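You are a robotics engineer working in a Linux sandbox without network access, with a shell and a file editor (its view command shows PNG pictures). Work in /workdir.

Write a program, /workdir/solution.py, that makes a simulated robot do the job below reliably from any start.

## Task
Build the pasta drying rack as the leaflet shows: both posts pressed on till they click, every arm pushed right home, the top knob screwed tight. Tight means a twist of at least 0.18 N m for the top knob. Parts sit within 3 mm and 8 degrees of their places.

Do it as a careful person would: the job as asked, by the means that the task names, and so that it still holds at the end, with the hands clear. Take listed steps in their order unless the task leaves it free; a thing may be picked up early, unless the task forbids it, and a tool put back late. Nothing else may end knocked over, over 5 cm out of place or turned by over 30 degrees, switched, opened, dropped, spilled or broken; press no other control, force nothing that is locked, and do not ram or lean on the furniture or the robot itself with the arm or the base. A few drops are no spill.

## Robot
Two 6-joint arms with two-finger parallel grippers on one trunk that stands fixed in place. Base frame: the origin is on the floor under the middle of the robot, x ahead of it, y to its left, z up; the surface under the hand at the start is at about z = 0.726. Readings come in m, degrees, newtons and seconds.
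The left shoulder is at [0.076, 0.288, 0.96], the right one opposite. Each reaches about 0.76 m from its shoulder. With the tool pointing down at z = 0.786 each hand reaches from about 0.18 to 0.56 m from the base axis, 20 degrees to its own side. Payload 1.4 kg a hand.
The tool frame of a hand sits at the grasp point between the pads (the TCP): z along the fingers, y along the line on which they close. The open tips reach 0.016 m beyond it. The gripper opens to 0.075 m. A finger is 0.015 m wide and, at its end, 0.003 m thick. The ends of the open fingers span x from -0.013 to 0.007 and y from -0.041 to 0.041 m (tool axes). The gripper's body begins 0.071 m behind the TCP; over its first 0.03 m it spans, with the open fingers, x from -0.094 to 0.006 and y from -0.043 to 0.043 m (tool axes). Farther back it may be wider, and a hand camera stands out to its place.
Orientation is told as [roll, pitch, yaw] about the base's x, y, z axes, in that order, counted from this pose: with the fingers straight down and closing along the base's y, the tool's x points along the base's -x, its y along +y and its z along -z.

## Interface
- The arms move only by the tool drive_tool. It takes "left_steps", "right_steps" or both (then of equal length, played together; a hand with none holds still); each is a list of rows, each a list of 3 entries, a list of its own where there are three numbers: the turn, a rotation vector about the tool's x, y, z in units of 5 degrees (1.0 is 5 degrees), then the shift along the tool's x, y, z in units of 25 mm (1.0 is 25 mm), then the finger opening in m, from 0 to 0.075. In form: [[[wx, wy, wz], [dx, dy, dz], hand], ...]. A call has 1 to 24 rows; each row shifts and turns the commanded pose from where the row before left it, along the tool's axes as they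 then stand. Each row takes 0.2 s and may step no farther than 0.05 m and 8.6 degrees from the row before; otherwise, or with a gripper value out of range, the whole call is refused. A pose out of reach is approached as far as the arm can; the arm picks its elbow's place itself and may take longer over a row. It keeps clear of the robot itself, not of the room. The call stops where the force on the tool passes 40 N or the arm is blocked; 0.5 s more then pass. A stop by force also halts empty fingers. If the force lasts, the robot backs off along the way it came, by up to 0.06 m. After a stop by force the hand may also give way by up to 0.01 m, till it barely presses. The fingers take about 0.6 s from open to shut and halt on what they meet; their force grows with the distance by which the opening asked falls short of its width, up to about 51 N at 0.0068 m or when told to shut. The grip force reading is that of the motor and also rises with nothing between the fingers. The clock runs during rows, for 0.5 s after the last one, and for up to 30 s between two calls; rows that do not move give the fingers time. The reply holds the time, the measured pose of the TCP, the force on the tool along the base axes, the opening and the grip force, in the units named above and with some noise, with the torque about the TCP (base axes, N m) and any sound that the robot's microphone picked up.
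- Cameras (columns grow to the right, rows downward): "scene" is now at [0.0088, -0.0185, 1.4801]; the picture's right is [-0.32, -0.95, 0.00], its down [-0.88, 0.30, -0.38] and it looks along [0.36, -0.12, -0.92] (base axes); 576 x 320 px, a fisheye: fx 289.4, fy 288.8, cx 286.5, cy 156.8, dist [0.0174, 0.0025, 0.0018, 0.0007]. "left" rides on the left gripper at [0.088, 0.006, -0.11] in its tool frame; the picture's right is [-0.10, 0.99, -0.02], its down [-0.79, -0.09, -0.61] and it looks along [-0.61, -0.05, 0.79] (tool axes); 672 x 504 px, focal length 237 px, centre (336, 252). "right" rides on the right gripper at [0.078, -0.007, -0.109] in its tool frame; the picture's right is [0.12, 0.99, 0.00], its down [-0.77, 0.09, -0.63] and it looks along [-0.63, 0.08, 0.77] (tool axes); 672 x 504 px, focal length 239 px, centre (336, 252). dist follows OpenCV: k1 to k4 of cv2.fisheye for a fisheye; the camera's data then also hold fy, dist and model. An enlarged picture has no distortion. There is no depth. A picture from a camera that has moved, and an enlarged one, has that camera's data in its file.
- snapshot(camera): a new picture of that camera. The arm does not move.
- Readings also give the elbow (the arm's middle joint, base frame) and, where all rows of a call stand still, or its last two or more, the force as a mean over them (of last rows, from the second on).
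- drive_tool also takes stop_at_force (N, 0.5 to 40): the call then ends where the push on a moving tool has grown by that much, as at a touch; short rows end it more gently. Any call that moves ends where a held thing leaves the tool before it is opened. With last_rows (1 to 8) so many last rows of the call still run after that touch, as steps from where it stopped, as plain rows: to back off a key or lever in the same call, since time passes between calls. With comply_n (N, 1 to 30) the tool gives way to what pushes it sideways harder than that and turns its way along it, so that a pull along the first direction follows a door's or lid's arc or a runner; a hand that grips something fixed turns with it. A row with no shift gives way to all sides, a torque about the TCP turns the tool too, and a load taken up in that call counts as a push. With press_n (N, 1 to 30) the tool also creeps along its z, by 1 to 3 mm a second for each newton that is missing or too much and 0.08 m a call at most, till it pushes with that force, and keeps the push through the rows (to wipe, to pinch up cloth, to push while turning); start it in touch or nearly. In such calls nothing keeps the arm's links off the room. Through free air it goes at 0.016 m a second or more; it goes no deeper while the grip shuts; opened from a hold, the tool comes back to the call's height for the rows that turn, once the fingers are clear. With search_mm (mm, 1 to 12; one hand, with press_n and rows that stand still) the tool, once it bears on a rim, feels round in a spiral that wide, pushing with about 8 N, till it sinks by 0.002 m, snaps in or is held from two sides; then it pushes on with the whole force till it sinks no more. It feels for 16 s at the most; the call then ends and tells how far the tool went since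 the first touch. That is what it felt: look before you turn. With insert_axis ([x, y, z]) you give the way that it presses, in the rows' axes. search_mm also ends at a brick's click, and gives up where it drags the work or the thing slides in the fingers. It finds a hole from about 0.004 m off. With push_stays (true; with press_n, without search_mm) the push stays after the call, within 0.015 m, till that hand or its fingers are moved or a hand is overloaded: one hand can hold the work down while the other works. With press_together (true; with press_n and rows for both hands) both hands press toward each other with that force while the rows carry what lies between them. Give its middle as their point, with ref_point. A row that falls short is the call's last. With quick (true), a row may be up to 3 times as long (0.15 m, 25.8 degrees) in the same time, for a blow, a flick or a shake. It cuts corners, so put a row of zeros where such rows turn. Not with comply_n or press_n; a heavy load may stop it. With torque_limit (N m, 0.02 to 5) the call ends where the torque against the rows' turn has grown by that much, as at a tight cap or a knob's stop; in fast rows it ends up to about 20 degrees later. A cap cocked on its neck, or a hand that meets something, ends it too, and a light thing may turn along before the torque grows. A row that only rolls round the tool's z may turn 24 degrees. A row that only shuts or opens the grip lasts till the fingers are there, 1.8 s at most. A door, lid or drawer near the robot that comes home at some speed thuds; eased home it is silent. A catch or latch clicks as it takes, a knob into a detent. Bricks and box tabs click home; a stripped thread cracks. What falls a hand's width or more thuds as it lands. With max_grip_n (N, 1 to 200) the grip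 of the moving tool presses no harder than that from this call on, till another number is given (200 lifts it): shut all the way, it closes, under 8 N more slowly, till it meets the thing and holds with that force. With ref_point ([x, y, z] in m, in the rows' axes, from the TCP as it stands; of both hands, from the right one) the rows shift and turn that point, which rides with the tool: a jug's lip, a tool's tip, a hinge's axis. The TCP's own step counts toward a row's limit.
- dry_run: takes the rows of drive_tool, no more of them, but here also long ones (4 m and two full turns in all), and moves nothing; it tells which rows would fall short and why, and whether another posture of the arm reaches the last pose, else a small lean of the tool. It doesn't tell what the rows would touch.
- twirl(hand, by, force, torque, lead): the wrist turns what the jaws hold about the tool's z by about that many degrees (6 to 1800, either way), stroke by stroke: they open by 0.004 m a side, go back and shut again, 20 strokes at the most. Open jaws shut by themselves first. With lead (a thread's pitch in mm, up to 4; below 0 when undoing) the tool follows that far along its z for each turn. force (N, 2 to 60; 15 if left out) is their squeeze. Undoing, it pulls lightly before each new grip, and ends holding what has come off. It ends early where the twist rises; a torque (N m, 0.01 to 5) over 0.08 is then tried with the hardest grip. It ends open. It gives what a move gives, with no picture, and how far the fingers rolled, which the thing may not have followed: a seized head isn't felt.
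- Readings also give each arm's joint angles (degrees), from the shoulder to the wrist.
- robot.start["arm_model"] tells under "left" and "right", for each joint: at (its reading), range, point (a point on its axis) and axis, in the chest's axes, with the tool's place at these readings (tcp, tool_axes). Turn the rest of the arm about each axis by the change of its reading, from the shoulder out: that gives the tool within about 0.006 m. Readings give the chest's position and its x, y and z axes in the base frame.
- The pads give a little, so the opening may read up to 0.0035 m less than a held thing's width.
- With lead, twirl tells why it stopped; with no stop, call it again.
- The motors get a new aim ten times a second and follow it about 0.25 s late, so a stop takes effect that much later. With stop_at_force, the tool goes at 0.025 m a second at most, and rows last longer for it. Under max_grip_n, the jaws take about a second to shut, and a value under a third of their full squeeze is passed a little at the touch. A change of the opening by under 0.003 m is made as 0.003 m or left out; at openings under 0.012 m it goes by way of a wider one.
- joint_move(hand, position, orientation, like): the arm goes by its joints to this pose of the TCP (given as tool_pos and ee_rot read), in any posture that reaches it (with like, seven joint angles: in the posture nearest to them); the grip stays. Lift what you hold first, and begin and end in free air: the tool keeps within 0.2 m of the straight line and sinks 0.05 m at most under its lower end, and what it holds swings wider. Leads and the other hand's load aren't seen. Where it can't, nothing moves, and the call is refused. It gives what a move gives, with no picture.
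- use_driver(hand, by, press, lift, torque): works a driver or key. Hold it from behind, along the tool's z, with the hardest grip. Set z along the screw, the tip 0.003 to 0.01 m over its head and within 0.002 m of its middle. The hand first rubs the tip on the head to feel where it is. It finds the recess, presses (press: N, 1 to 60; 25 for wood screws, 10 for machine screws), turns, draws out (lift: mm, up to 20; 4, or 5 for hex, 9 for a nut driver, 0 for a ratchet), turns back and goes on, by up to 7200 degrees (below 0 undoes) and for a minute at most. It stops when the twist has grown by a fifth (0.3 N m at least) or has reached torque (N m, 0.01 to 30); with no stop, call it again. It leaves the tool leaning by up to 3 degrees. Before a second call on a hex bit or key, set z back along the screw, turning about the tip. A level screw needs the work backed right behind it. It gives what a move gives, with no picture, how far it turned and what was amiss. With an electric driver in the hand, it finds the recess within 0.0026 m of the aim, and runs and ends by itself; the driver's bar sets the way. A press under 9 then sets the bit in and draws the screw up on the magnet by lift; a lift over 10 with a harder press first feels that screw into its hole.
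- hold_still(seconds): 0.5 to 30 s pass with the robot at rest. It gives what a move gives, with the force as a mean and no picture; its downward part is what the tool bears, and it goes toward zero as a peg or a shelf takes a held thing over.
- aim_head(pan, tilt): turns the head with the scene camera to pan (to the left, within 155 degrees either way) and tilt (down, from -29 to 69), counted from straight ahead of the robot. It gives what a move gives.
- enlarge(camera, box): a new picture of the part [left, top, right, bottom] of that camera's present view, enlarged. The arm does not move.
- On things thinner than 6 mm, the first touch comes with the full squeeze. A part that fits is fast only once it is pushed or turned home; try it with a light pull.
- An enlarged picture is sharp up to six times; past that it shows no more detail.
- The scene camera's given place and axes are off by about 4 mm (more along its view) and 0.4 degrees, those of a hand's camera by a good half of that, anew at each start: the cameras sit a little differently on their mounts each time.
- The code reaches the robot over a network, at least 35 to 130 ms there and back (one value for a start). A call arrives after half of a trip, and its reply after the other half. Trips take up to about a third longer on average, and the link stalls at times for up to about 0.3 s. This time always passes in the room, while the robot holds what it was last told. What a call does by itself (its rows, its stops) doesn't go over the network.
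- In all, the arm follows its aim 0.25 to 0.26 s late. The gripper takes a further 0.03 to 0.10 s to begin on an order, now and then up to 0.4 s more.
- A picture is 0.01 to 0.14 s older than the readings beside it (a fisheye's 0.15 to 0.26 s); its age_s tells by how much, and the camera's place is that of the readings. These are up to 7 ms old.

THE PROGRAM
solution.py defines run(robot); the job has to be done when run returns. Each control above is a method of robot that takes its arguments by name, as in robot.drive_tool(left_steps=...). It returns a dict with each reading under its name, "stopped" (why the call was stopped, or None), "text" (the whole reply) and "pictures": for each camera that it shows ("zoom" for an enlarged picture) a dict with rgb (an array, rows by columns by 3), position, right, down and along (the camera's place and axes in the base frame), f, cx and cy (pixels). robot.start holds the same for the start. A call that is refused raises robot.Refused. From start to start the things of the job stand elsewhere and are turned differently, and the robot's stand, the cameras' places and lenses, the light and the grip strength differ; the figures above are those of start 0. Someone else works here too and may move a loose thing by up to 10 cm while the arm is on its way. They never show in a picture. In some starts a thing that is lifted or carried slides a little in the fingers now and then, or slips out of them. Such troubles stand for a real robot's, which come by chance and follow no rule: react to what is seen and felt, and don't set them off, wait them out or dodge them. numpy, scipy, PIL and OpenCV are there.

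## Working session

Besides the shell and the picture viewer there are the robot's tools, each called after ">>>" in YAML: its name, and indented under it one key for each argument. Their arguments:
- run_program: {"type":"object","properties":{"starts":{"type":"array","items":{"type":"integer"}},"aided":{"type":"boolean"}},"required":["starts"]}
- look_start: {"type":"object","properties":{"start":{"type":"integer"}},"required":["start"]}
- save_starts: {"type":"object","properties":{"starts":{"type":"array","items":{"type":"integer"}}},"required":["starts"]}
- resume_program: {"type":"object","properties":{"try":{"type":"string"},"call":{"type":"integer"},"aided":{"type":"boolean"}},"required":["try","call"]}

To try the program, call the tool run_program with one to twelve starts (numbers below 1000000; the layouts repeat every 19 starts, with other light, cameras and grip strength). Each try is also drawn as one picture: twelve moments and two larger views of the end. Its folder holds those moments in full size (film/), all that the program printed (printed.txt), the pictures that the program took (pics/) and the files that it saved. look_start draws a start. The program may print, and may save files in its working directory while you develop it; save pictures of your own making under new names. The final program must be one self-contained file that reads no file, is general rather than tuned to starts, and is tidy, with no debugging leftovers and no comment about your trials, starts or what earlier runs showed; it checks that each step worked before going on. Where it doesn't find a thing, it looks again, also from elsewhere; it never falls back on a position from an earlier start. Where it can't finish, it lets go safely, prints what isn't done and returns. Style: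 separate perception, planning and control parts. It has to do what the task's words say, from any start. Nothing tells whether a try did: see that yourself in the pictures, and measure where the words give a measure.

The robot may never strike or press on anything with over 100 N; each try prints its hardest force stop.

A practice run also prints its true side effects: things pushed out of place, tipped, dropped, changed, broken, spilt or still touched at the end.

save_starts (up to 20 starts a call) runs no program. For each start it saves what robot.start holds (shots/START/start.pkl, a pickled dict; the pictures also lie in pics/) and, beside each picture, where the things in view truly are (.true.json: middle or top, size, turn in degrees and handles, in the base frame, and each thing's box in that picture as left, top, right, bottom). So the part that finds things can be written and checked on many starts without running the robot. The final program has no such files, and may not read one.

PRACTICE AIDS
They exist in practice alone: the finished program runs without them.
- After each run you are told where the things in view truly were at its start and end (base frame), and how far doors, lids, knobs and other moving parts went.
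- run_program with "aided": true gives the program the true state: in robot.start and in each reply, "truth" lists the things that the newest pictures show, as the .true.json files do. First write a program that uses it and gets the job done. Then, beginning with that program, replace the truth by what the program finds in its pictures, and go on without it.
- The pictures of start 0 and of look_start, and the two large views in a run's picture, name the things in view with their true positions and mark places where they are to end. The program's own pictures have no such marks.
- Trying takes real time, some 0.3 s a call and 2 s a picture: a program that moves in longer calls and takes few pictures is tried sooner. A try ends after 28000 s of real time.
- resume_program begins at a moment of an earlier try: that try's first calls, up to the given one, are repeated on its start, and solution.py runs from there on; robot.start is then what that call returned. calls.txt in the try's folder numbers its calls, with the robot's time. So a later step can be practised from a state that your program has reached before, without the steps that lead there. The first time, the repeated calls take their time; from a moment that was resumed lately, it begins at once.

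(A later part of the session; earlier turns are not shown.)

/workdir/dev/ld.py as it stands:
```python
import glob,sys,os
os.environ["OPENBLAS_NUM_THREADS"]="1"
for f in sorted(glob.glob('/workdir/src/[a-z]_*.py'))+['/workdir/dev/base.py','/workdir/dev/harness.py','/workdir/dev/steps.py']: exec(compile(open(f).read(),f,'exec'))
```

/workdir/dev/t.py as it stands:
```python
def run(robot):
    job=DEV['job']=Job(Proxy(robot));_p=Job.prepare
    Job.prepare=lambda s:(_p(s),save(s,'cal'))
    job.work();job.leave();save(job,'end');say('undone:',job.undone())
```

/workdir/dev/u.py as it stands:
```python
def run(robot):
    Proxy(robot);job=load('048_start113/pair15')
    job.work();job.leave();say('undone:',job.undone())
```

```bash
cd /workdir && cat src/e_survey.py; cat dev/base.py; cat dev/s3.py dev/s4.py
```

```text
# ======================================================================================
# Perception: finding the parts on the table
# ======================================================================================


class PlanView:
    """Pictures laid onto a level plane, with maps of brightness and colour relative to the table's; the board's purple is 1."""

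    STEP = 2 * MM

    def __init__(self, pictures, z):
        x, y = np.meshgrid(np.arange(0.1, 0.95, self.STEP), np.arange(-0.7, 0.7, self.STEP), indexing="ij")
        self.grid, self.eye = np.stack([x, y, np.full_like(x, z)], -1), pictures[0].camera.world[:3, 3]
        colour, total = 0, 1e-9
        for picture in pictures:
            pixels = picture.project(self.grid)
            weight = np.minimum(pixels, picture.size - 1 - pixels).min(-1, keepdims=True).clip(0) ** 2
            colour, total = colour + weight * tone(picture.sample(1.0, pixels)), total + weight
        seen = total[..., 0] > 0.1
        colour = np.float32((colour / total - np.median((colour / total)[seen], 0)) * seen[..., None])
        self.light, self.warm, purple = colour[..., 0], colour[..., 1], -colour[..., 1] / 2 - colour[..., 2]
        self.purple = purple / max(np.percentile(purple[seen], 95), 0.25)

    def _blur(self, image, metres):
        return cv2.GaussianBlur(image, (0, 0), metres / self.STEP)

    def _peaks(self, score, least, apart):
        size = 2 * int(apart / self.STEP) + 1
        rows, columns = np.nonzero((score >= cv2.dilate(score, np.ones((size, size)))) & (score > least))
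        order = np.argsort(-score[rows, columns])
        return list(zip(rows[order], columns[order]))

    def spots(self, image, radius, least):
        """Points where a round patch stands out from its surroundings, the clearest first."""
        score = self._blur(image, 0.5 * radius) - self._blur(image, 1.3 * radius)
        return [self.grid[at] for at in self._peaks(score, least, 1.5 * radius)]

    def holes(self, radius):
        """Points that are darker than a whole ring round them, the clearest first."""
        size = round(radius / self.STEP)
        ring = cv2.circle(np.zeros((2 * size + 1,) * 2, np.uint8), (size, size), size, 1)
        return [self.grid[at] for at in self._peaks(cv2.erode(self.light, ring) - self._blur(self.light, 2.5 * MM), 0.1, radius)]

    def bars(self, image, length, width, least, headings=np.arange(0, 180, 3) * DEG):
        """Middles and headings of bars that stand out from both their sides, the clearest first."""
        rows, columns = image.shape
        side = int(np.hypot(rows, columns))
        a, b, band = (2 * int(size / self.STEP / 2) + 1 for size in (length, width, 6 * MM))
        best, way = np.zeros_like(image), np.zeros_like(image)
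        for angle in headings:
            M = cv2.getRotationMatrix2D((columns / 2, rows / 2), 90 - angle / DEG, 1)
            M[:, 2] += (side - columns) / 2, (side - rows) / 2
            turned = cv2.warpAffine(image, M, (side, side))
            flanks = [np.roll(cv2.blur(turned, (a, band)), k * (b // 2 + band), 0) for k in (-1, 1)]
            score = cv2.blur(turned, (a, b)) - np.maximum(*flanks)
            score = cv2.warpAffine(score, M, (columns, rows), flags=cv2.WARP_INVERSE_MAP | cv2.INTER_LINEAR)
            way[score > best] = angle
            best = np.maximum(best, score)
        return [(self.grid[at], float(way[at])) for at in self._peaks(best, least, 6 * MM)]

    def board(self):
        """The pose of the middle of the board's far edge and the scale that its width tells, or None."""
        for level in (0.42, 0.6, 0.28):
            mask = cv2.morphologyEx(np.uint8((self.purple > level) & (self.grid[..., 0] > 0.2)), cv2.MORPH_OPEN, np.ones((3, 3)))
            count, labels, stats, _ = cv2.connectedComponentsWithStats(mask)
            if count > 1 and stats[1:, 4].max() * self.STEP ** 2 > 0.05:
                points = self.grid[labels == 1 + stats[1:, 4].argmax()]
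                centre, size, angle = cv2.minAreaRect(np.float32(points[:, :2]))
                angle, scale = wrap(angle * DEG + (size[0] > size[1]) * np.pi / 2, np.pi), max(size) / (2 * Kit.BOARD[1] * MM)
                if 0.87 < scale < 1.17:
                    return shift(*centre, points[0, 2]) @ turn(2, angle) @ shift(min(size) / 2 * X), scale
        return None

    def lifted(self, point, z):
        """The point at height z that looks as if it lay at this point of the plane."""
        return self.eye + (point - self.eye) * (z - self.eye[2]) / (point[2] - self.eye[2])

    def at(self, image, points):
        """The values of a map where these points appear."""
        flat = self.eye + (points - self.eye) * (self.grid[0, 0, 2] - self.eye[2]) / (points - self.eye)[:, 2:]
        cells = np.clip(np.round((flat - self.grid[0, 0])[:, :2] / self.STEP), 0, np.array(image.shape) - 1)
        return image[tuple(cells.astype(int).T)]


def best_fit(pictures, part, guesses, unsure, blockers, capture=True, favour=0, also=()):
    """Fits a part from each guessed pose and leaves it where most edges agree, the first by favour. Returns their share.

    also names other nodes that may give during each fit, with their covariances.
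    """
    results = []
    for guess in guesses:
        part.world = guess
        near = [p for p in pictures if p.shows(p.project(part.corners)).any()]
        fit = Fit(near, [part], {**dict(also), part: unsure(part)}, blockers).run(capture)
        bare = sum(Trace(p, part, [part]).seen for p in near)
        results.append((fit.certainty(part, 0.35) * min(1, 2 * sum(t.seen for t in fit.traces) / (bare + 1)), part.local))
        fit.undo()
    share, part.local = max(results, key=lambda result: result[0] + favour * (result is results[0]))
    return share


def spun(T, count=4):
    """A six-sided part's pose turned about its own axis to all that look different."""
    return [T @ turn(2, k * np.pi / 3 / count) for k in range(count)]


def loose_spread(part):
    """How far a loose part may lie from a first guess: it may rest on the board's edge or on a rail."""
    tilt = {"foot": 0.3, "arm": 0.5, "long post": 1.0}.get(part.kind, 5.0)
    along = (0, 0, 8 * (part.shape.pale and abs(part.world[2, 2]) < 0.5))
    return part.level_spread(3, 0.25 * tilt, tilt, 8) + spread(along, (0, 0, 10))


class Survey:
    """Finds loose things in pictures: colour suggests places, and a part's edges have to confirm them."""

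    ENOUGH, SURE = 0.6, 0.76

    def __init__(self, world, pictures):
        self.world, self.pictures, self.kit = world, pictures, world.kit
        self.view = PlanView(pictures, world.top + 12 * MM)
        self.pale = cv2.morphologyEx(self.view.warm, cv2.MORPH_TOPHAT, np.ones((31, 31))).clip(0, 0.7)

    def _standing(self, seed, height, yaws, flipped=None):
        """Poses of an upright part that shows the seed at this height of its own."""
        ground = self.world.ground(self.view.lifted(seed, self.world.top + height * MM))
        at = self.view.lifted(seed, ground + height * self.kit.mm)
        over = np.eye(4) if flipped is None else shift(flipped * self.kit.mm * Z) @ turn(0, np.pi)
        return [shift(at[0], at[1], ground) @ turn(2, yaw * DEG) @ over for yaw in yaws]

    def _lying(self, seed, height, middles, headings):
        """Poses of a lying part that shows the seed so far along its axis; across the board's edge it slants."""
        poses = []
        for middle, way in itertools.product(middles, headings):
            back, front = (self.world.ground(seed + k * (20 + middle) * MM * turn(2, way)[:3, 0]) for k in (-1, 1))
            rests = {(self.world.ground(seed), 0), ((back + front) / 2, np.arctan2(front - back, 2 * middle * MM))}
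            for ground, slant in rests:
                at = self.view.lifted(seed, ground + height * self.kit.mm)
                poses.append(shift(at) @ turn(2, way) @ turn(1, np.pi / 2 - slant) @ shift(-middle * self.kit.mm * Z))
        return poses

    def _rods(self, seed, way, notched):
        """Poses of an arm that shows as a bar at the seed: in the rails' notches, or else on whatever lies under it."""
        world, mm = self.world, self.kit.mm
        a, b = ends = [seed + k * 70 * mm * turn(2, way)[:3, 0] for k in (-1, 1)]
        for _ in range(2):
            a, b = map(self.view.lifted, ends, [world.top + 14 * mm] * 2 if notched else world.bed(a, b, 5.5 * mm))
        return [frame(b - a, -Z, (a + b) / 2) @ shift(-middle * mm * Z) for middle in (70, 52, 88)]

    def _seeds(self, kind):
        """Places that look like this kind of part, each with poses to try there; usual poses come first."""
        view, mm, all_round = self.view, self.kit.mm, np.arange(0, 360, 24) * DEG
        if kind == "arm":
            bars = view.bars(self.pale, 140 * mm, 10 * mm, 0.12)
            return [(at, self._rods(at, way, self.world.notched(at, way))) for at, way in bars]
        if kind == "long post":
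            return [(at, self._lying(at, 13, (80, 62, 98), [way, way + np.pi]))
                    for at, way in view.bars(self.pale, 128 * mm, 26 * mm, 0.15, np.arange(0, 180, 6) * DEG)]
        if kind in ("foot", "hub"):
            around = wreath((55 if kind == "foot" else 15) * mm, 0, 0, 12)[:, :3]
            holes = [at for at in view.holes(11 * mm) if np.mean(view.at(view.purple, at + around) < 0.5) > 0.8]
            usual = [(at, self._standing(at, Kit.HEIGHT[kind], (0, 20, 40))) for at in holes]
            rare = [(at, self._standing(at, 24.3, (0, 20, 40), 24.3)
                     + self._lying(view.lifted(at, at[2] + 26 * mm), 26.25, [14], all_round)) for at in holes]
            return usual + rare * (kind == "hub")
        blobs = view.spots(self.pale, 15 * mm, 0.1)
        if kind == "short post":
            return [(at, self._standing(at, 22, (0, 30)) + self._lying(at, 13, (20, 36), all_round)) for at in blobs]
        return ([(at, self._standing(at, 15, [0])) for at in blobs]
                + [(at, self._standing(at, 15, [0], 27.7) + self._lying(at, 15, [15], all_round[::2])) for at in blobs])

    def _taken(self, points, others):
        """The share of these points at which a known part accounts for what is seen."""
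        far = np.array([self.view.lifted(point, self.world.top - 20 * MM) for point in points])
        covers = [p.shape.hides(place(inv(p.world), self.view.eye), place(inv(p.world), far), 2 * MM) for p in others]
        return np.mean(np.any(covers, 0))

    def _filled(self, part):
        """How well the inside of a part's outline has the colour of its wood. An arm has to stand out from both its sides."""
        view = self.view
        if part.kind == "arm":
            flank = 10 * MM * unit(np.cross(part.world[:3, 2], part.middle - view.eye))
            middle, left, right = (view.at(self.pale, part.balls[:, :3] + k * flank) for k in (0, -1, 1))
            return min(1.0, np.mean(middle - np.maximum(left, right) > 0.1) / 0.45)
        inside = np.r_[part.balls[:, :3], (0.3 * part.middle + 0.7 * part.corners)[::4]]
        wood = view.at(self.pale, inside) > 0.15 if part.shape.pale else view.at(view.purple, inside) < 0.5
        return min(1.0, wood.mean() / (0.7 if part.shape.pale else 0.92))

    def find(self, kind, count, unsure=loose_spread):
        """Up to so many parts of a kind that the world doesn't know of yet, the surest first."""
        found, blockers = {}, self.world.bodies()
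        for at, guesses in self._seeds(kind):
            sure = [part for part in found if found[part] > self.SURE]
            if len(sure) >= count:
                break
            part = Part(kind, self.kit, guesses[0])
            claim = part.balls[::4, :3] if kind == "arm" else [at]
            if not self.world.plausible(at) or self._taken(claim, self.world.parts + sure) > 0.4:
                continue
            share = best_fit(self.pictures, part, guesses, unsure, blockers)
            for _ in range(2 * (share > self.ENOUGH / 2)):
                share = best_fit(self.pictures, part, spun(part.world, 1 if kind in ("arm", "knob") else 4), unsure, blockers)
            doubts = sum(other.kind == kind and norm(other.middle - part.middle) < 15 * MM for other in self.world.mirages)
            share *= self._filled(part) * 0.85 ** doubts
            rivals = [other for other in found if self._taken(claim, [other]) > 0.4]
            if share > max([self.ENOUGH] + [found[other] for other in rivals]):
                found = {**{other: found[other] for other in found if other not in rivals}, part: share}
                part.share = share
        return sorted(found, key=found.get, reverse=True)[:count]

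    def gauge(self):
        """The kit's scale at which the foot stands on the board, or None if the foot isn't seen."""
        eye = self.view.eye
        sight = lambda part: spread((0, 0, 25), 0, inv(part.world) @ frame(eye - part.middle, X, part.middle))
        for foot in self.find("foot", 1, lambda part: loose_spread(part) + sight(part)):
            return self.kit.mm / MM * (eye[2] - self.world.top) / (eye[2] - foot.world[2, 3])

    def leaflet(self):
        """The pose of the middle of the leaflet's lower edge, or None."""
        view, board = self.view, self.world.board.world
        behind = place(inv(board), view.grid)[..., 0] - Kit.BOARD[0] * self.kit.mm
        edges = cv2.Canny(np.uint8(np.clip(128 + 100 * view.light, 0, 255)), 20, 40) * (behind > 0.012) * (behind < 0.35)
        edges = cv2.dilate(edges, np.ones((3, 1)))
        lines = cv2.HoughLinesP(edges, 1, DEG / 4, 80, minLineLength=80, maxLineGap=3)
        poses, steps, window = [], np.arange(-0.4, 0.4, view.STEP), np.ones(int(Leaflet.WIDTH / view.STEP))
        for u0, v0, u1, v1 in [] if lines is None else lines[:, 0]:
            a, b = view.grid[v0, u0], view.grid[v1, u1]
            line, way = (a + b) / 2 + np.outer(steps, unit(b - a)), wrap(heading(b - a) - np.pi / 2, np.pi)
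            cover = np.convolve(view.at(edges, line) > 0, window / len(window), "same")
            if cover.max() > 0.8 and abs(way - heading(board[:3, 0])) < 45 * DEG:
                poses.append(shift(view.lifted(line[cover > cover.max() - 0.01].mean(0), self.world.table)) @ turn(2, way))
        return min(poses, key=lambda T: (T[:3, 3] - board[:3, 3]) @ board[:3, 0], default=None)


import time, pickle, os
np.set_printoptions(precision=3,suppress=True,linewidth=170)
def TP(p,e=(0,0,0)): return read_pose({'a_ee_rot':e,'a_tool_pos':p},'a')
def rpy_of(T): return Rotation.from_matrix(T[:3,:3]@np.diag([-1.,1,-1])).as_euler('xyz',degrees=True)
def proj(c,P):
    P=np.atleast_2d(P)-c['position'];x,y,z=P@c['right'],P@c['down'],P@c['along']
    if c.get('model')=='fisheye':
        r=np.hypot(x,y);th=np.arctan2(r,z);k=c['dist'];td=th*(1+k[0]*th**2+k[1]*th**4+k[2]*th**6+k[3]*th**8)
        return np.c_[c['cx']+c['f']*td*x/r,c['cy']+c['fy']*td*y/r]
    return np.c_[c['cx']+c['f']*x/z,c['cy']+c['f']*y/z]
def campose(c): return pose(Rotation.from_matrix(np.c_[c['right'],c['down'],c['along']]).as_matrix(),c['position'])
def draw(fit,pic,gamma=0.65,up=1):
    im=(255*(pic.rgb[:,:,::-1]/255.)**gamma).astype(np.uint8).copy()
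    if up!=1: im=cv2.resize(im,None,fx=up,fy=up,interpolation=cv2.INTER_CUBIC)
    for t in fit.traces:
        if t.picture is pic:
            tr=t.match(np.hypot(0.5*t.per_mm,2.0))[1] if hasattr(t,'values') else np.ones(len(t))
            for p,w in zip(t.project(),tr):
                cv2.circle(im,tuple(int(round(x*8)) for x in np.clip((p+0.5)*up-0.5,-5000,5000)),7,(0,255,0) if w>0.25 else (0,0,255),-1,cv2.LINE_AA,3)
    return im
def sheet(ims,cols,name='/workdir/view/a.png',sc=1):
    ims=[cv2.resize(a,None,fx=sc,fy=sc,interpolation=cv2.INTER_AREA) for a in ims]
    H=max(a.shape[0] for a in ims);W=max(a.shape[1] for a in ims)
    o=np.zeros((H*((len(ims)+cols-1)//cols),W*cols,3),np.uint8)
    for k,a in enumerate(ims): o[k//cols*H:k//cols*H+a.shape[0],k%cols*W:k%cols*W+a.shape[1]]=a
    cv2.imwrite(name,o)
def truth(s):
    import json
    th={}
    for c in ['scene','left','right']:
        for t in json.load(open(f'/workdir/shots/{s%19}/pics/000_{c}.true.json'))['things']: th[(t['name'],tuple(t['centre']))]=t
    return list(th.values())
def loadpic(path):
    import json
    c={k:(np.array(v) if isinstance(v,list) else v) for k,v in json.load(open(path+'.json')).items()}
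    c['rgb']=cv2.imread(path+'.png')[:,:,::-1].copy();return c
def zoom(run,n):
    "the picture that call n of a run took"
    import glob
    d=glob.glob('/workdir/runs/'+run)[0]
    calls=[int(l.split()[0]) for l in open(d+'/calls.txt') if 'enlarge' in l]
    fs=sorted(glob.glob(d+'/pics/*_zoom.png'),key=lambda f:int(f.split('/')[-1].split('_')[0]))
    return loadpic(fs[calls.index(n)][:-4])
exec(open('/workdir/dev/mock.py').read().split("if __name__")[0])
ims=[]
for s in map(int,sys.argv[1:]):
    L=pickle.load(open(glob.glob(f'runs/00[78]_start{s if s!=1 else 20}/log.pkl')[0],'rb'));t0=time.time()
    m=Mock();m.start=pickle.load(open(f'shots/{s%19}/start.pkl','rb'));job=DEV['job']=Job(Proxy(m));w=job.world
    w.head.local=campose(L[2]);job.eyes.tiles=lambda:[Picture(c,w.scene) for c in L[2:]]
    for h in w.hands:
        q=h.solve(job.planner.rest_pose(h));m.st[h.name]={'T':job.planner.rest_pose(h),'q':q,'w':0.075};h.aim=m.st[h.name]['T']
    for h in w.hands: h.update(m.reply())
    job.eyes.first_survey();del job.eyes.tiles
    with open(f'worlds/{s}.pkl','wb') as f: _P(f).dump((0,job))
    print(s,'s%.3f'%(w.kit.mm/MM),job.eyes.missing(),*['%s %.2f'%(k[:5],min([p.share for p in w.loose(k)],default=0)) for k in Kit.COUNT],'%.0fs'%(time.time()-t0),[int(angle_between(p.world[:3,2],Z)/DEG) for p in w.parts if p.kind in('hub','knob','short post')],flush=True)
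    p=Picture(L[1],Node(campose(L[1])));f=Fit([p],w.parts+[w.board],{w.board:spread(1,1)});f._trace();im=draw(f,p,up=1.3)
    ims.append(im[200:570])
sheet(ims,3,sc=0.65,name=os.environ.get('O','view/a.png'))
# offline first survey on a run's tiles
exec(open('/workdir/dev/mock.py').read().split("if __name__")[0])
def setup(name):
    d=glob.glob('runs/*%s'%name)[0];old=load(d[5:]+'/end')
    P=[loadpic(f[:-4]) for f in sorted(glob.glob(d+'/pics/0[0-9][0-9]_zoom.png'))[:6]]
    m=Mock();m.start=old.link.start;job=DEV['job']=Job(Proxy(m));w=job.world
    for h in w.hands:
        T=job.planner.rest_pose(h);m.st[h.name]={'T':T,'q':h.kinematics.inverse(T),'w':0.075};h.aim=T
    for h in w.hands: h.update(m.reply())
    w.head.local=campose(P[0]);job.eyes.tiles=lambda:[Picture(c,w.scene) for c in P]
    return job,w,old
if __name__=='__main__':
  for name in sys.argv[1:]:
    job,w,old=setup(name);t0=time.time();r=job.eyes.first_survey()
    print(name,r is not None,'s%.3f'%(w.kit.mm/MM),job.eyes.missing(),*['%s %.2f'%(k[:5],min([p.share for p in w.loose(k)],default=0)) for k in Kit.COUNT],'%.0fs'%(time.time()-t0),w.leaflet is not None,flush=True)
```

```bash
cd /workdir && sed -i 's/job.leave()/job.withdraw()/' dev/t.py dev/u.py && cat dev/u.py dev/mock.py dev/harness.py | head -170; (timeout 550 python dev/mock.py dev/u.py 2>&1 | grep -v "^tap\|lean" | tail -15)
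```

```text
def run(robot):
    Proxy(robot);job=load('048_start113/pair15')
    job.work();job.withdraw();say('undone:',job.undone())
# smoke test of dev/t.py on a kinematic stand-in with blank pictures
exec(open('/workdir/dev/ld.py').read())
class Mock:
    class Refused(Exception): pass
    def __init__(s): s.start=pickle.load(open('/workdir/shots/0/start.pkl','rb'));s.t=0;s.st={}
    def state(s,h): return s.st.setdefault(h.name,{'T':h.aim if h.aim is not None else h.reading,'q':h.joints,'w':h.width})
    def reply(s,**x):
        r={'stopped':None,'text':'','time_s':s.t,'chest position':[0,0,.96],'chest axes':np.eye(3)}
        for h in DEV['job'].world.hands:
            z=s.state(h);T=h.kinematics.forward(z['q']);n=h.name
            r.update({n+'_tool_pos':T[:3,3],n+'_ee_rot':rpy_of(T),n+'_force':[0,0,0],n+'_ft_torque':[0,0,0],n+'_width':z['w'],n+'_grip_force':0,n+'_joint angles':np.insert(z['q']/DEG,2,0)})
        return {**r,**x}
    def follow(s,h):
        z=s.state(h);c=h.kinematics.inverse(z['T']);assert not np.isnan(c).any(),'out of reach'
        lead=DEV['job'].control.lead
        z['q']=np.clip(z['q'],c-lead(h,c,1),c-lead(h,c,-1))
    def drive_tool(s,**k):
        for h in DEV['job'].world.hands:
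            z=s.state(h)
            for w,d,g in k.get(h.name+'_steps',[]):
                assert norm(w)*5<8.6 and norm(d)*25<50
                z['T']=z['T']@nudge(np.r_[np.array(d)*.025,np.array(w)*5*DEG]);s.follow(h);z['w']=max(g,DEV.get('width',0.01));s.t+=0.2
        s.t+=0.5;return s.reply()
    def joint_move(s,hand,position,orientation,like=None):
        h=DEV['job'].world.hands[hand=='right'];s.state(h)['T']=TP(position,orientation);s.follow(h);return s.reply()
    def enlarge(s,camera,box):
        T=DEV['job'].world.head.world
        return {'pictures':{'zoom':dict(rgb=np.zeros((504,672,3),np.uint8),f=500.,cx=336,cy=252,position=T[:3,3],right=T[:3,0],down=T[:3,1],along=T[:3,2])}}
    def __getattr__(s,n): return lambda **k:s.reply()
if __name__=='__main__':
    os.makedirs('/tmp/mock',exist_ok=True);os.chdir('/tmp/mock');os.system('rm -f *')
    f='/workdir/'+(sys.argv[1] if len(sys.argv)>1 else 'dev/t.py');exec(compile(open(f).read(),f,'exec'));DEV['mock']=1
    Eyes.ENOUGH=-1;Eyes._needed=lambda *a:-1;Part.clicked=property(lambda s:True,lambda s,v:None);Skills.grips=lambda *a:True;Fit.run=lambda s,*a,**k:s;Controller.STIFFNESS0=Controller.STIFFNESS
    _p=Controller.press;Controller.press=lambda s,g,l:_p(s,g,{h:0*v for h,v in l.items()})
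    _t=Skills.take;Skills.take=lambda s,*h:(DEV.update(width=CARRYING[h[0].part.kind].width*s.world.kit.mm-0.0015),_t(s,*h))
    run(Mock())

class _P(pickle.Pickler):
    def persistent_id(s,o):
        if isinstance(o,Proxy): return 'robot'
        if isinstance(o,type) and globals().get(o.__name__) is o: return o.__name__
class _U(pickle.Unpickler):
    def persistent_load(s,p): return DEV.get('robot') if p=='robot' else globals()[p]
DEV={'n':0,'img':0};T0=time.time()
STD=('tool_pos','ee_rot','force','ft_torque','width','joint angles','elbow','chest','head pan','time_s','text','pictures','joints allow','truth','times; it has','stops so far','taken')
def log(*a):
    with open('dev.txt','a') as f: print('#%d'%DEV['n'],*a,file=f)
def say(*a): print('#%d'%DEV['n'],*a);log(*a)
class Proxy:
    def __init__(s,r): s._r=r;s.start=r.start;s.Refused=r.Refused;DEV['robot']=s
    def __getattr__(s,name):
        def f(**k):
            DEV['n']+=1;r=getattr(s._r,name)(**k)
            x={a:b for a,b in r.items() if b is not None and not any(t in a for t in STD)}
            if name=='drive_tool' and DEV.get('job'):
                with open('jl.txt','a') as f:
                    for h in DEV['job'].world.hands:
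                        if h.name+'_steps' in k: print(DEV['n'],h.side,int(h.held is not None),*h.kinematics.inverse(h.aim),*h.kinematics.inverse(read_pose(r,h.name)),*r.get(h.name+'_mean force',r[h.name+'_force']),*r[h.name+'_ft_torque'],*np.delete(r[h.name+'_joint angles'],2),*r['chest position'],*np.ravel(r['chest axes']),file=f)
            if x: (say if DEV.get('loud') else log)(name,str(x)[:500])
            return r
        return f
def save(job,tag):
    with open(f'ck_{tag}.pkl','wb') as f: _P(f).dump((DEV['n'],job))
    log('checkpoint',tag,'t=%.0f'%(time.time()-T0),'cpu=%.0f'%time.process_time())
def load(path):
    import glob
    with open(glob.glob('/workdir/runs/'+path.replace('/','*/ck_')+'.pkl')[0],'rb') as f: DEV['n'],job=_U(f).load()
    DEV['job']=job;upgrade(job)
    for h in job.world.hands:
        if not hasattr(h,'stiction'): h.stiction=np.tile([1.6, 1.2, 1.0, 1.15, 1.1, 1.2], (2, 1))
        if DEV.get('mock'): DEV['robot']._r.state(h)
    return job
def show(fit,tag=''):
    for i,p in enumerate(fit.pictures): cv2.imwrite('f%04d_%03d_%s%d.jpg'%(DEV['n'],DEV['img'],tag,i),draw(fit,p),[1,92])
    if DEV.get('keep',1):
        for p in fit.pictures: p._levels={}
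        with open('k%04d_%03d_%s.pkl'%(DEV['n'],DEV['img'],tag),'wb') as f: _P(f).dump((fit,DEV['job'].world))
    DEV['img']+=1
def mm(T): return (gap(T)/units(1,1)).round(1)
#1547 Trouble: the knob doesn't go home
#1969 Trouble: the knob doesn't go home
#2208 Trouble: the knob doesn't go home
#2661 Trouble: the knob doesn't go home
#3130 Trouble: the knob doesn't go home
#3370 Trouble: the knob doesn't go home
#3609 Trouble: the knob doesn't go home
#3609 undone: 1 x knob
```

```bash
cd /workdir && cat src/g_planning.py
```

```text
# ======================================================================================
# Planning: clearances, routes and grasps
# ======================================================================================

HOVER, STAND_OFF = 50 * MM, 25 * MM


class Trouble(Exception):
    """A step that didn't work."""


class Clearance:
    """Tells how far one arm, with what it carries, stays from everything else."""

    def __init__(self, world, hand, opening=None, ignore=(), load=None):
        self.world, self.hand = world, hand
        carried = world.carried(hand.tool)
        things = [p for p in world.parts if p not in carried] + [world.board, world.plate] + world.other(hand).bodies
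        things = [t for t in things + [world.leaflet] if t is not None and t not in ignore]
        berth = lambda thing: 0 if isinstance(thing, Part) else 4 * MM if thing is world.leaflet else 12 * MM
        self.balls = np.vstack([place_balls(t.world, t.shape.balls) + (0, 0, 0, berth(t)) for t in things])
        half = (hand.width if opening is None else opening) / 2
        on_tool = [(np.eye(4), hand.tool), (hand.camera.local, hand.camera), *zip((shift(half * Y), shift(-half * Y)), hand.fingers)]
        self.members = [(-1, hand.tool.local @ T, node.shape) for T, node in on_tool]
        self.members += [(i, np.eye(4), hand.limbs[i - 1].shape) for i in (2, 3)]
        if load is None:
            load = np.vstack([np.zeros((0, 4))] + [place_balls(inv(hand.tool.world), p.balls) for p in carried])
        self.load = place_balls(hand.tool.local, load)

    @staticmethod
    def _placed(frames, points):
        return points @ frames[:, :3, :3].transpose(0, 2, 1) + frames[:, None, :3, 3]

    def _near(self, centres, reach):
        return self.balls[(norm(self.balls[:, :3] - centres) - self.balls[:, 3]).min(0) < reach]

    def __call__(self, joints, enough=0.03):
        """The clearance at each row of joints, up to enough; it is negative also where the row is out of reach."""
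        joints = np.nan_to_num(np.atleast_2d(joints), nan=9.0)
        links = self.hand.links(joints)
        room = np.where(self.hand.kinematics.margin(joints) > 0, enough, -1.0)
        for index, offset, shape in self.members:
            frames, spare = links[index] @ offset, max(shape.slack - 1.5 * MM, 0)
            corners = self._placed(frames, shape.corners)
            room = np.minimum(room, (corners[..., 2] - self.world.ground(corners)).min(1) - spare)
            near = self._near(self._placed(frames, shape.centre[None]), shape.radius + enough)
            local = self._placed(inv(frames), near[:, :3])
            for planes in shape.pieces if len(near) else ():
                room = np.minimum(room, ((local @ planes[:, :3].T + planes[:, 3]).max(2) - near[:, 3]).min(1) - spare)
        for ball, centres in zip(self.load, self._placed(links[-1], self.load[:, :3]).transpose(1, 0, 2)):
            room = np.minimum(room, centres[:, 2] - self.world.ground(centres) - ball[3])
            room = np.minimum(room, (norm(self.balls[:, :3] - centres[:, None]) - self.balls[:, 3]).min(1) - ball[3])
        return room


def leg(start, goal, step=2.5 * DEG):
    return np.linspace(start, goal, 2 + int(norm(np.nan_to_num(goal - start) * (1, 1, 1, 0.6, 0.5, 0.4)) / step))


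class Planner:
    """Chooses routes and grasps. It moves nothing."""

    SHADOW, AWKWARD = 0.2, 9

    def __init__(self, world):
        self.world = world
        self.random = np.random.default_rng(0)
        self.failed = []

    def rest_pose(self, hand):
        """Beside the shoulder, out of the head's view of the work."""
        return shift(0.23, 0.46 * hand.side, 0.98) @ turn(2, 40 * DEG * hand.side) @ turn(1, 170 * DEG)

    def route(self, hand, goal):
        """Joint waypoints from where the arm is to the goal's joints, with as wide a berth as can be had."""
        clearance = Clearance(self.world, hand)
        if clearance(goal)[0] < -2 * MM:
            raise Trouble(f"the {hand.name} hand can't get there")
        for berth in (25 * MM, 10 * MM, 3 * MM):
            route = self._route(hand, goal, clearance, berth)
            if route:
                return route
        raise Trouble(f"no free route for the {hand.name} hand")

    def _route(self, hand, goal, clearance, berth):
        """A route that keeps this berth, except close to its ends, or None."""
        start = hand.joints
        ends = np.array([start, goal])
        tight = clearance(ends)

        def clear(a, b):
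            rows = leg(a, b)
            away = norm((rows[:, None] - ends) * (1, 1, 1, 0.6, 0.5, 0.4))
            return (clearance(rows) >= np.minimum(berth, (tight - 1.5 * MM + 2.4 * berth * away).min(1))).all()

        def exits(joints):
            T = hand.pose_at(joints)
            ways = [0.06 * Z, 0.13 * Z, -0.08 * T[:3, 2], 0.08 * hand.side * Y, 0.08 * Z - 0.08 * T[:3, 2], -0.08 * X]
            return [joints] + [q for q in hand.solve(np.array([shift(way) @ T for way in ways])) if clear(joints, q)]

        if clear(start, goal):
            return [start, goal]
        pairs = sorted(itertools.product(exits(start), exits(goal)), key=lambda p: norm(np.diff([start, *p, goal], axis=0)).sum())
        for a, b in pairs:
            if clear(a, b):
                return [start, a, b, goal]
        for attempt in range(400):
            a, b = pairs[self.random.integers(len(pairs))]
            via = a + self.random.uniform(0, 1, 6) * (b - a) + self.random.normal(0, (12 + attempt / 12) * DEG, 6)
            if clearance(via)[0] >= berth and abs(hand.pose_at(via)[1, 3]) < 0.55 and clear(a, via) and clear(via, b):
                return [start, a, via, b, goal]
        return None

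    def retreat(self, hand):
        """Where an open hand draws back to: along its fingers if it can, else more or less upward."""
        T = hand.tool.world
        ways = np.array([0.9 * HOVER * size * unit(up * Z - T[:3, 2]) for size in (1, 0.6) for up in (0, 0.5, 1.5, 10)])
        joints = hand.solve(np.array([[shift(share * way) @ T for way in ways] for share in (0.3, 0.6, 1)]))
        room = Clearance(self.world, hand)(joints.reshape(-1, 6), 2 * MM).reshape(3, -1)
        return shift(ways[np.argmax(room.sum(0))]) @ T

    def lookouts(self, hand, count):
        """Joints, as different as can be, from which the hand's camera overlooks its half of the board."""
        world, chosen, poses = self.world, [], []
        for _ in range(1500):
            target = place(world.board.world, (self.random.uniform(-0.03, 0.05), hand.side * self.random.uniform(0, 0.2), 0))
            slant, way, roll = self.random.uniform((125, -180, -180), (175, 180, 180)) * DEG
            camera = shift(target) @ turn(2, way) @ turn(1, slant) @ turn(2, roll) @ shift(0, 0.04, -self.random.uniform(0.26, 0.36))
            poses.append(camera @ inv(hand.mount))
        joints = hand.solve(np.array(poses))
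        joints = joints[(hand.kinematics.margin(joints) > 15 * DEG) & (np.abs(joints[:, 4] - np.pi / 2) < 50 * DEG)]
        joints = joints[Clearance(world, hand)(joints, 0.06) >= 0.06]
        chosen = [joints.mean(0)]
        for _ in range(count):
            chosen.append(joints[norm((joints[:, None] - chosen) / joints.std(0)).min(1).argmax()])
        return sorted(chosen[1:], key=lambda q: q[5])

    def room_for(self, part, poses):
        """How far a part would lie from all other things at each of these poses."""
        world = self.world
        things = [p for p in world.parts if part not in p.chain()] + [world.board]
        others = np.vstack([place_balls(t.world, t.shape.balls) for t in things + [world.leaflet] if t is not None])
        own = [place_balls(T, part.shape.balls)[:, None] for T in poses]
        return np.array([(norm(balls[..., :3] - others[:, :3]) - balls[..., 3] - others[:, 3]).min() for balls in own])

    def site(self):
        """Where to build: a pose on the board whose y axis is the line on which the two hands push in a pair of arms."""
        world, kit = self.world, self.world.kit
        limit = (Kit.BOARD[0] - 62) * kit.mm
        spots = place(world.board.world, [(x, y, 0) for x in np.linspace(-limit, limit, 19) for y in np.arange(-10, 11) * 0.01])
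        room = self.room_for(world.foot, [shift(spot) for spot in spots])
        cost = 3 * np.exp(-room / (4 * MM)) + np.square(place(inv(world.board.world), spots)[:, 1] / 0.06)
        for part in world.loose("hub") + world.loose("short post") + world.loose("knob"):
            cost += np.exp(-np.square(norm(spots - part.middle) / 0.15))
        sites = np.array([[shift(spot) @ turn(2, yaw * DEG) for yaw in range(-20, 21, 5)] for spot in spots])
        arms = [shift(height * kit.mm * Z) @ kit.seats("arm", "hub")[0] for height in (160, 221)]
        holds = [shift(0.085 * Z) @ turn(2, np.pi) @ turn(1, 240 * DEG), shift(0.115 * Z) @ turn(1, 145 * DEG)]
        strain = sum(np.exp(-hand.ease(sites @ turn(2, hand.side * np.pi / 2) @ arm @ hold).clip(-0.2) / (12 * DEG))
                     for hand in world.hands for arm in arms for hold in holds)
        return sites[np.unravel_index(np.argmin(cost[:, None] + strain), strain.shape)]

    def grasps(self, part, style):
        """Tool poses in the part's frame, and what each costs."""
        if part.kind == "hub":
            ways = (np.arange(6) + 0.5) * np.pi / 3
        else:
            ways = heading(part.world[2, :3]) + np.arange(24) * np.pi / 12
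        height, tilt, depth, way = np.array(list(itertools.product(style.heights, style.tilts, style.depths, ways)), float).T
        poses = turn(2, way) @ turn(1, tilt * DEG)
        poses[:, :3, 3] = np.outer(height * self.world.kit.mm, Z) - poses[:, :3, 2] * (16 - depth[:, None]) * MM
        lean, rise = (part.world @ poses)[:, 2, 1:3].T
        usable = (rise < -0.1) & (np.abs(lean) < 0.55)
        return poses[usable], (style.cost(height, tilt, depth) + np.square(lean / 0.25))[usable]

    def distrust(self, hand, part, grasps):
        """What these grasps cost more for being like those that have led to trouble."""
        traits = lambda G: np.concatenate([G[..., 2, :] / (0.2, 0.2, 0.2, 8 * MM), norm(G[..., None, :2, 3]) / (3 * MM)], -1)
        alike = [hold for hold in self.failed if hold.hand is hand and hold.part.kind == part.kind]
        return sum(1.5 * np.exp(-np.square(norm(traits(grasps) - traits(hold.grasp))) / 2) for hold in alike)

    def crowding(self, hand, grasps):
        """What these grasps of an arm cost for taking the hand near the middle of the hub, where the other hand works."""
        points = np.r_[hand.tool.shape.corners, place(hand.camera.local, hand.camera.shape.corners)]
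        tools = self.world.kit.seats("arm", "hub")[0] @ grasps
        return 4 * np.exp(-(points @ tools[:, 0, :3].T + tools[:, 0, 3]).min(0) / (14 * MM))

    def choose(self, part, errand, style, below=np.inf):
        """The best hold by which a part can be taken and brought to one of the errand's goals, or None."""
        world, best, empty = self.world, Hold(below), np.zeros((0, 4))
        grasps, plain = self.grasps(part, style)
        taking = np.array([hover(part, part.world @ grasps, share) for share in (0, 0.3, 1)])
        for hand in (hand for hand in errand.hands if not hand.held):
            first, base = hand.ease(taking).min(0), plain + self.distrust(hand, part, grasps)
            if part.kind == "arm" and errand.seats:
                base = base + self.crowding(hand, grasps)
            usable = np.flatnonzero((first > 2 * DEG) & (base < best.cost))
            leaving = hand.solve(errand.stations(np.array(errand.goals)[:, None] @ grasps[usable]))
            second = hand.kinematics.margin(leaving).min(0)
            costs = np.where(second > 4 * DEG, 4 * np.exp(-second / (12 * DEG)), np.inf) + np.c_[errand.costs]
            costs += base[usable] + 2 * np.exp(-first[usable] / (8 * DEG))
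            yielding = [] if world.other(hand).held else world.other(hand).bodies
            for opening, extra in style.openings(world.kit):
                before = Clearance(world, hand, opening, yielding, empty)
                after = Clearance(world, hand, opening, yielding + world.carried(part.chain()[-1]), empty)
                for i in np.argsort(costs.min(0)):
                    if costs[:, i].min() + extra >= best.cost:
                        break
                    totals = costs[:, i] + extra + cramp(before(hand.solve(taking[:, usable[i]]), 0.01).min(), 1.5 * MM)
                    for k in np.argsort(totals)[:6]:
                        if totals[k] < best.cost:
                            cost = totals[k] + cramp(after(leaving[:, k, i], 0.02).min(), 4 * MM)
                            if cost < best.cost:
                                best = Hold(cost, hand, part, part.world, grasps[usable[i]], errand.goals[k], opening)
        return best if best.hand else None

    def direct(self, parts, errand):
        """A hold on the first of these loose parts that isn't awkward to bring to a goal, else the best one, or None."""
        best = Hold(np.inf)
        for part in parts:
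            for twin in part.twins() if best.cost > self.AWKWARD else ():
                with part.imagined(twin):
                    best = self.choose(part, errand, CARRYING[part.kind], best.cost) or best
        return best if best.hand else None

    def resting_places(self, part, like, count):
        """Poses, lying as in the pose like or else standing, on free and flat spots away from the rack."""
        world, (deep, wide) = self.world, np.array(Kit.BOARD) * self.world.kit.mm
        axis = like[:3, 2] * ((0, 0, 1) if abs(like[2, 2]) > 0.7 else (1, 1, 0))
        attitudes = [frame(axis, like[:3, 0])] + [np.eye(4)] * (part.kind in ("hub", "knob", "short post"))
        poses = []
        for x, y, yaw in self.random.uniform((0.04 - deep, -wide, 0), (deep + 0.12, wide, 2 * np.pi), (12 * count, 3)):
            T = turn(2, yaw) @ attitudes[len(poses) % len(attitudes)] @ shift(-part.shape.centre)
            spot, corners = place(world.board.world, (x, y, 0)), place(T, part.shape.corners)
            under = world.ground(spot + np.r_[0.6 * corners, wreath(0.025, 0, 0, 8)[:, :3]])
            if np.ptp(under) == 0 and world.plausible(spot) and norm((spot - world.foot.middle)[:2]) > self.SHADOW:
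                poses.append(shift(*spot[:2], under[0] - corners[:, 2].min()) @ T)
        return [T for T, room in zip(poses, self.room_for(part, poses)) if room > 15 * MM][:count]

    def aside(self, part, like, hands):
        """The errand of laying a part on a free spot near the pose like, within easy reach and not behind the rack."""
        places = self.resting_places(part, like, 120)
        spots = np.array(places)[:, :3, 3]
        moves = np.array([norm(difference(T, like) / units(200, 120)) for T in places])
        reach = np.min([norm((spots - hand.kinematics.base)[:, :2]) for hand in self.world.hands], 0)
        behind = np.exp(-np.square((spots - self.world.foot.middle)[:, 1] / 0.15))
        return Errand(hands, places, HOVER * Z, moves + (reach / 0.48) ** 8 + 4 * behind + 2 * np.exp(-self.room_for(part, places) / 0.03))

    def detour(self, parts, errand, below):
        """A hold by which a part can be laid where it is easy to take for an errand, or nearer to that; else None."""
        for part in parts[:2]:
            places, costs, hold = [], [], None
            for _ in range(8):
                for T in self.resting_places(part, part.world, 60):
                    with part.imagined(T):
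                        costs.append((self.choose(part, errand, CARRYING[part.kind], 8) or Hold(np.inf)).cost)
                    places.append(T)
                good = [T for T, cost in zip(places, costs) if cost < np.inf][:30]
                if good:
                    further = [10 + min(norm(difference(T, G) / units(100, 20)) for G in good) for T in places]
                    laying = Errand(self.world.hands, places, HOVER * Z, np.minimum(costs, further))
                    hold = self.choose(part, laying, MOVING[part.kind], below)
                if hold and hold.cost < 5 + len(places) / 60:
                    break
            if hold:
                return hold
        return None

    def best_goal(self, hand, errand):
        """The goal that a hand can best bring its part to, or None."""
        room, grasp = Clearance(self.world, hand, load=np.zeros((0, 4))), inv(hand.held.local)
        best = (np.inf, None)
        for goal, cost in zip(errand.goals, itertools.cycle(errand.costs)):
            joints = hand.solve(errand.stations(goal @ grasp))
            ease = hand.kinematics.margin(joints).min()
            spare = room(joints).min() if ease > 0 else -1
            if spare > -1.5 * MM:
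                cost += 4 * np.exp(-ease / (12 * DEG)) + 4 * np.exp(-spare / (6 * MM))
                best = (cost, goal) if cost < best[0] else best
        return best[1]

    def screwing_grasp(self):
        """The tool's pose in the knob's frame that lets the hand swing farthest round it."""
        return shift(18 * self.world.kit.mm * Z) @ turn(1, 143 * DEG) @ shift(-10 * MM * Z)

    def way_back(self, hand):
        """Where a hand is to lay down what it holds: where it came from, else on a free spot, else just above either."""
        for lift_mm in (0, 4, 8, 14, 24):
            for errand in (Errand([hand], [hand.origin], HOVER * Z), self.aside(hand.held, hand.origin, [hand])):
                errand.goals = [shift(lift_mm * MM * Z) @ T for T in errand.goals]
                goal = self.best_goal(hand, errand)
                if goal is not None:
                    return goal
        raise Trouble(f"there is no place for the {hand.held.kind}")


def cramp(room, scale):
    """What it costs to work with so little room."""
    return 3 * np.exp(-room / scale) if room > 0.5 * MM else np.inf


def hover(part, tool, share=1.0):
    """Where the tool waits before it takes a part: above a loose one, and drawn back from one on the rack."""
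    return shift(share * HOVER * Z) @ tool if part.parent is None else tool @ shift(-share * HOVER * Z)


class Errand:
    """Poses, to one of which one of these hands is to bring a part; way_out leads from there to where it waits first."""

    def __init__(self, hands, goals, way_out=0 * Z, costs=(0,)):
        self.hands, self.goals, self.costs = hands, goals, np.array(costs)
        self.moves, self.seats = [np.eye(4), shift(way_out)], None

    @classmethod
    def onto(cls, under, kind, seats, hands):
        """The errand of bringing a part of this kind to one of these seats on another, and of twisting it there."""
        goals = [under.world @ seat for seat in seats]
        errand = cls(hands, goals, goals[0][:3, 2] * (under.kit.entry(kind, under.kind) + STAND_OFF))
        errand.moves += [goals[0] @ turn(2, spin * DEG) @ inv(goals[0]) for spin in (-30, 30) if kind == "knob"]
        errand.seats = seats
        return errand

    def stations(self, tool):
        """The tool's poses at the goal, before it and after it."""
        return np.array([move @ tool for move in self.moves] + [tool @ shift(-HOVER * Z)])


class Hold:
    """A plan to take a part: its pose when the plan was made, the tool's pose in its frame, and its goal."""

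    def __init__(self, cost, hand=None, part=None, origin=None, grasp=None, goal=None, opening=None):
        self.cost, self.hand, self.part, self.origin = cost, hand, part, origin
        self.grasp, self.goal, self.opening = grasp, goal, opening


class Mate:
    """A held part and the seat that it is to take on the part under it."""

    def __init__(self, hand, under, seat):
        self.hand, self.part, self.under = hand, hand.held, under
        self.seat, self.entry = seat, under.kit.entry(hand.held.kind, under.kind)
        self.aside = np.zeros(3)

    @property
    def home(self):
        """The pose that is aimed at: the seat, or a little aside of it."""
        return shift(self.aside) @ self.under.world @ self.seat

    @property
    def blind_way(self):
        """The way across the seat's axis along which the hand's camera judges worst."""
        return frame(self.home[:3, 2], place(self.home, self.entry * Z) - self.hand.camera.world[:3, 3])[:3, 0]

    @property
    def offset(self):
        return gap(inv(self.home) @ self.part.world)

    @property
    def height(self):
        """How far the part still has to go along its axis."""
        return self.offset[2]

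    def tool_at(self, height, spin=0):
        return self.home @ shift(height * Z) @ turn(2, spin) @ inv(self.part.local)


class Style:
    """How a kind of part is best held. Heights run along its axis; a tilt of 180 degrees is straight from
    above, and less than that puts the hand's camera lower; depths tell how far the finger tips pass its axis."""

    def __init__(self, width, heights, tilts, best_tilts, depths):
        self.width, self.heights, self.tilts, self.best_tilts, self.depths = width, heights, tilts, best_tilts, depths

    def cost(self, height, tilt, depth):
        slant = np.square(np.subtract.outer(self.best_tilts, tilt) / 30).min(0)
        return np.abs(height - self.heights[0]) / 30 + slant + np.abs(depth - self.depths[0]) / 8

    def openings(self, kit):
        """How wide the fingers may stand as they come, and what that costs."""
        return [(min(Hand.OPEN, self.width * kit.mm + spare * MM), cost) for spare, cost in ((18, 0), (9, 1.5))]


CARRYING = {"foot": Style(43, (25,), range(130, 211, 10), [170], (6, 4)),
            "long post": Style(26, (75, 55, 95, 120), range(100, 261, 10), [120], (12, 8, 5)),
            "hub": Style(52.5, (14, 18), range(120, 231, 4), [140], (12, 8, 4, 0)),
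            "arm": Style(11, (92, 104, 80, 68, 58), [*range(100, 136, 5), *range(220, 251, 5)], [135, 235], (8, 6, 4, 2)),
            "short post": Style(26, (22,), range(95, 261, 5), [130], (12, 8, 5)),
            "knob": Style(30, (18,), range(110, 221, 5), [143], (6,))}
MOVING = {kind: Style(style.width, style.heights + {"arm": (56, 44)}.get(kind, ()), range(30, 331, 10),
                      range(60, 301, 30), style.depths) for kind, style in CARRYING.items()}
PRESSING = {"long post": Style(26, (130,), range(120, 171, 10), [150], (12,)),
            "hub": Style(52.5, (14,), range(100, 231, 10), [140], (12, 8, 5)),
            "arm": Style(11, (115,), [*range(110, 166, 5), *range(200, 251, 10)], [140, 200], (12, 8)),
            "short post": Style(26, (24,), range(120, 171, 10), [150], (12,)),
            "knob": CARRYING["knob"]}
```

```bash
cd /workdir && (O=view/s3a.png timeout 570 python dev/s3.py 0 1 2 3 4 5 6 7 8 9 > /tmp/s3a.txt 2>&1 &  O=view/s3b.png timeout 570 python dev/s3.py 10 11 12 13 14 15 16 17 18 > /tmp/s3b.txt 2>&1; wait); cat /tmp/s3a.txt /tmp/s3b.txt
```

```text
0 s0.996 {} foot 0.93 long  0.91 hub 0.73 arm 0.96 short 0.79 knob 0.94 15s [9, 0, 2, 90]
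1 s1.013 {} foot 0.94 long  0.94 hub 0.83 arm 0.97 short 0.86 knob 0.90 10s [0, 9, 3, 89]
2 s0.995 {} foot 0.92 long  0.91 hub 0.83 arm 0.96 short 0.89 knob 0.91 9s [0, 0, 5, 89]
3 s1.060 {} foot 0.92 long  0.93 hub 0.80 arm 0.95 short 0.82 knob 0.93 18s [12, 0, 7, 90]
4 s1.012 {} foot 0.87 long  0.93 hub 0.83 arm 0.96 short 0.76 knob 0.87 10s [0, 0, 2, 0]
5 s0.988 {} foot 0.93 long  0.94 hub 0.86 arm 0.98 short 0.83 knob 0.93 10s [0, 0, 1, 90]
6 s1.046 {} foot 0.87 long  0.92 hub 0.82 arm 0.93 short 0.79 knob 0.90 8s [11, 11, 4, 0]
7 s1.051 {} foot 0.86 long  0.90 hub 0.82 arm 0.90 short 0.83 knob 0.91 11s [0, 0, 6, 92]
8 s0.989 {} foot 0.84 long  0.94 hub 0.88 arm 0.97 short 0.82 knob 0.96 9s [0, 10, 5, 90]
9 s1.050 {} foot 0.92 long  0.91 hub 0.86 arm 0.97 short 0.76 knob 0.90 20s [0, 0, 2, 93]
10 s1.012 {} foot 0.90 long  0.94 hub 0.79 arm 0.97 short 0.76 knob 0.87 17s [0, 0, 5, 85]
11 s1.045 {} foot 0.92 long  0.91 hub 0.87 arm 0.96 short 0.88 knob 0.93 23s [0, 12, 1, 89]
12 s1.056 {} foot 0.88 long  0.94 hub 0.84 arm 0.96 short 0.81 knob 0.85 12s [0, 10, 3, 88]
13 s1.015 {} foot 0.88 long  0.77 hub 0.78 arm 0.97 short 0.72 knob 0.94 51s [10, 11, 1, 0]
14 s1.028 {} foot 0.92 long  0.92 hub 0.86 arm 0.95 short 0.80 knob 0.89 25s [0, 1, 1, 90]
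15 s1.044 {} foot 0.93 long  0.97 hub 0.84 arm 0.94 short 0.85 knob 0.90 11s [0, 1, 1, 85]
16 s1.051 {} foot 0.87 long  0.93 hub 0.87 arm 0.92 short 0.81 knob 0.92 17s [0, 10, 3, 90]
17 s1.000 {} foot 0.91 long  0.91 hub 0.77 arm 0.97 short 0.72 knob 0.94 17s [0, 0, 2, 0]
18 s1.046 {} foot 0.94 long  0.94 hub 0.78 arm 0.98 short 0.81 knob 0.92 17s [0, 0, 3, 91]
```

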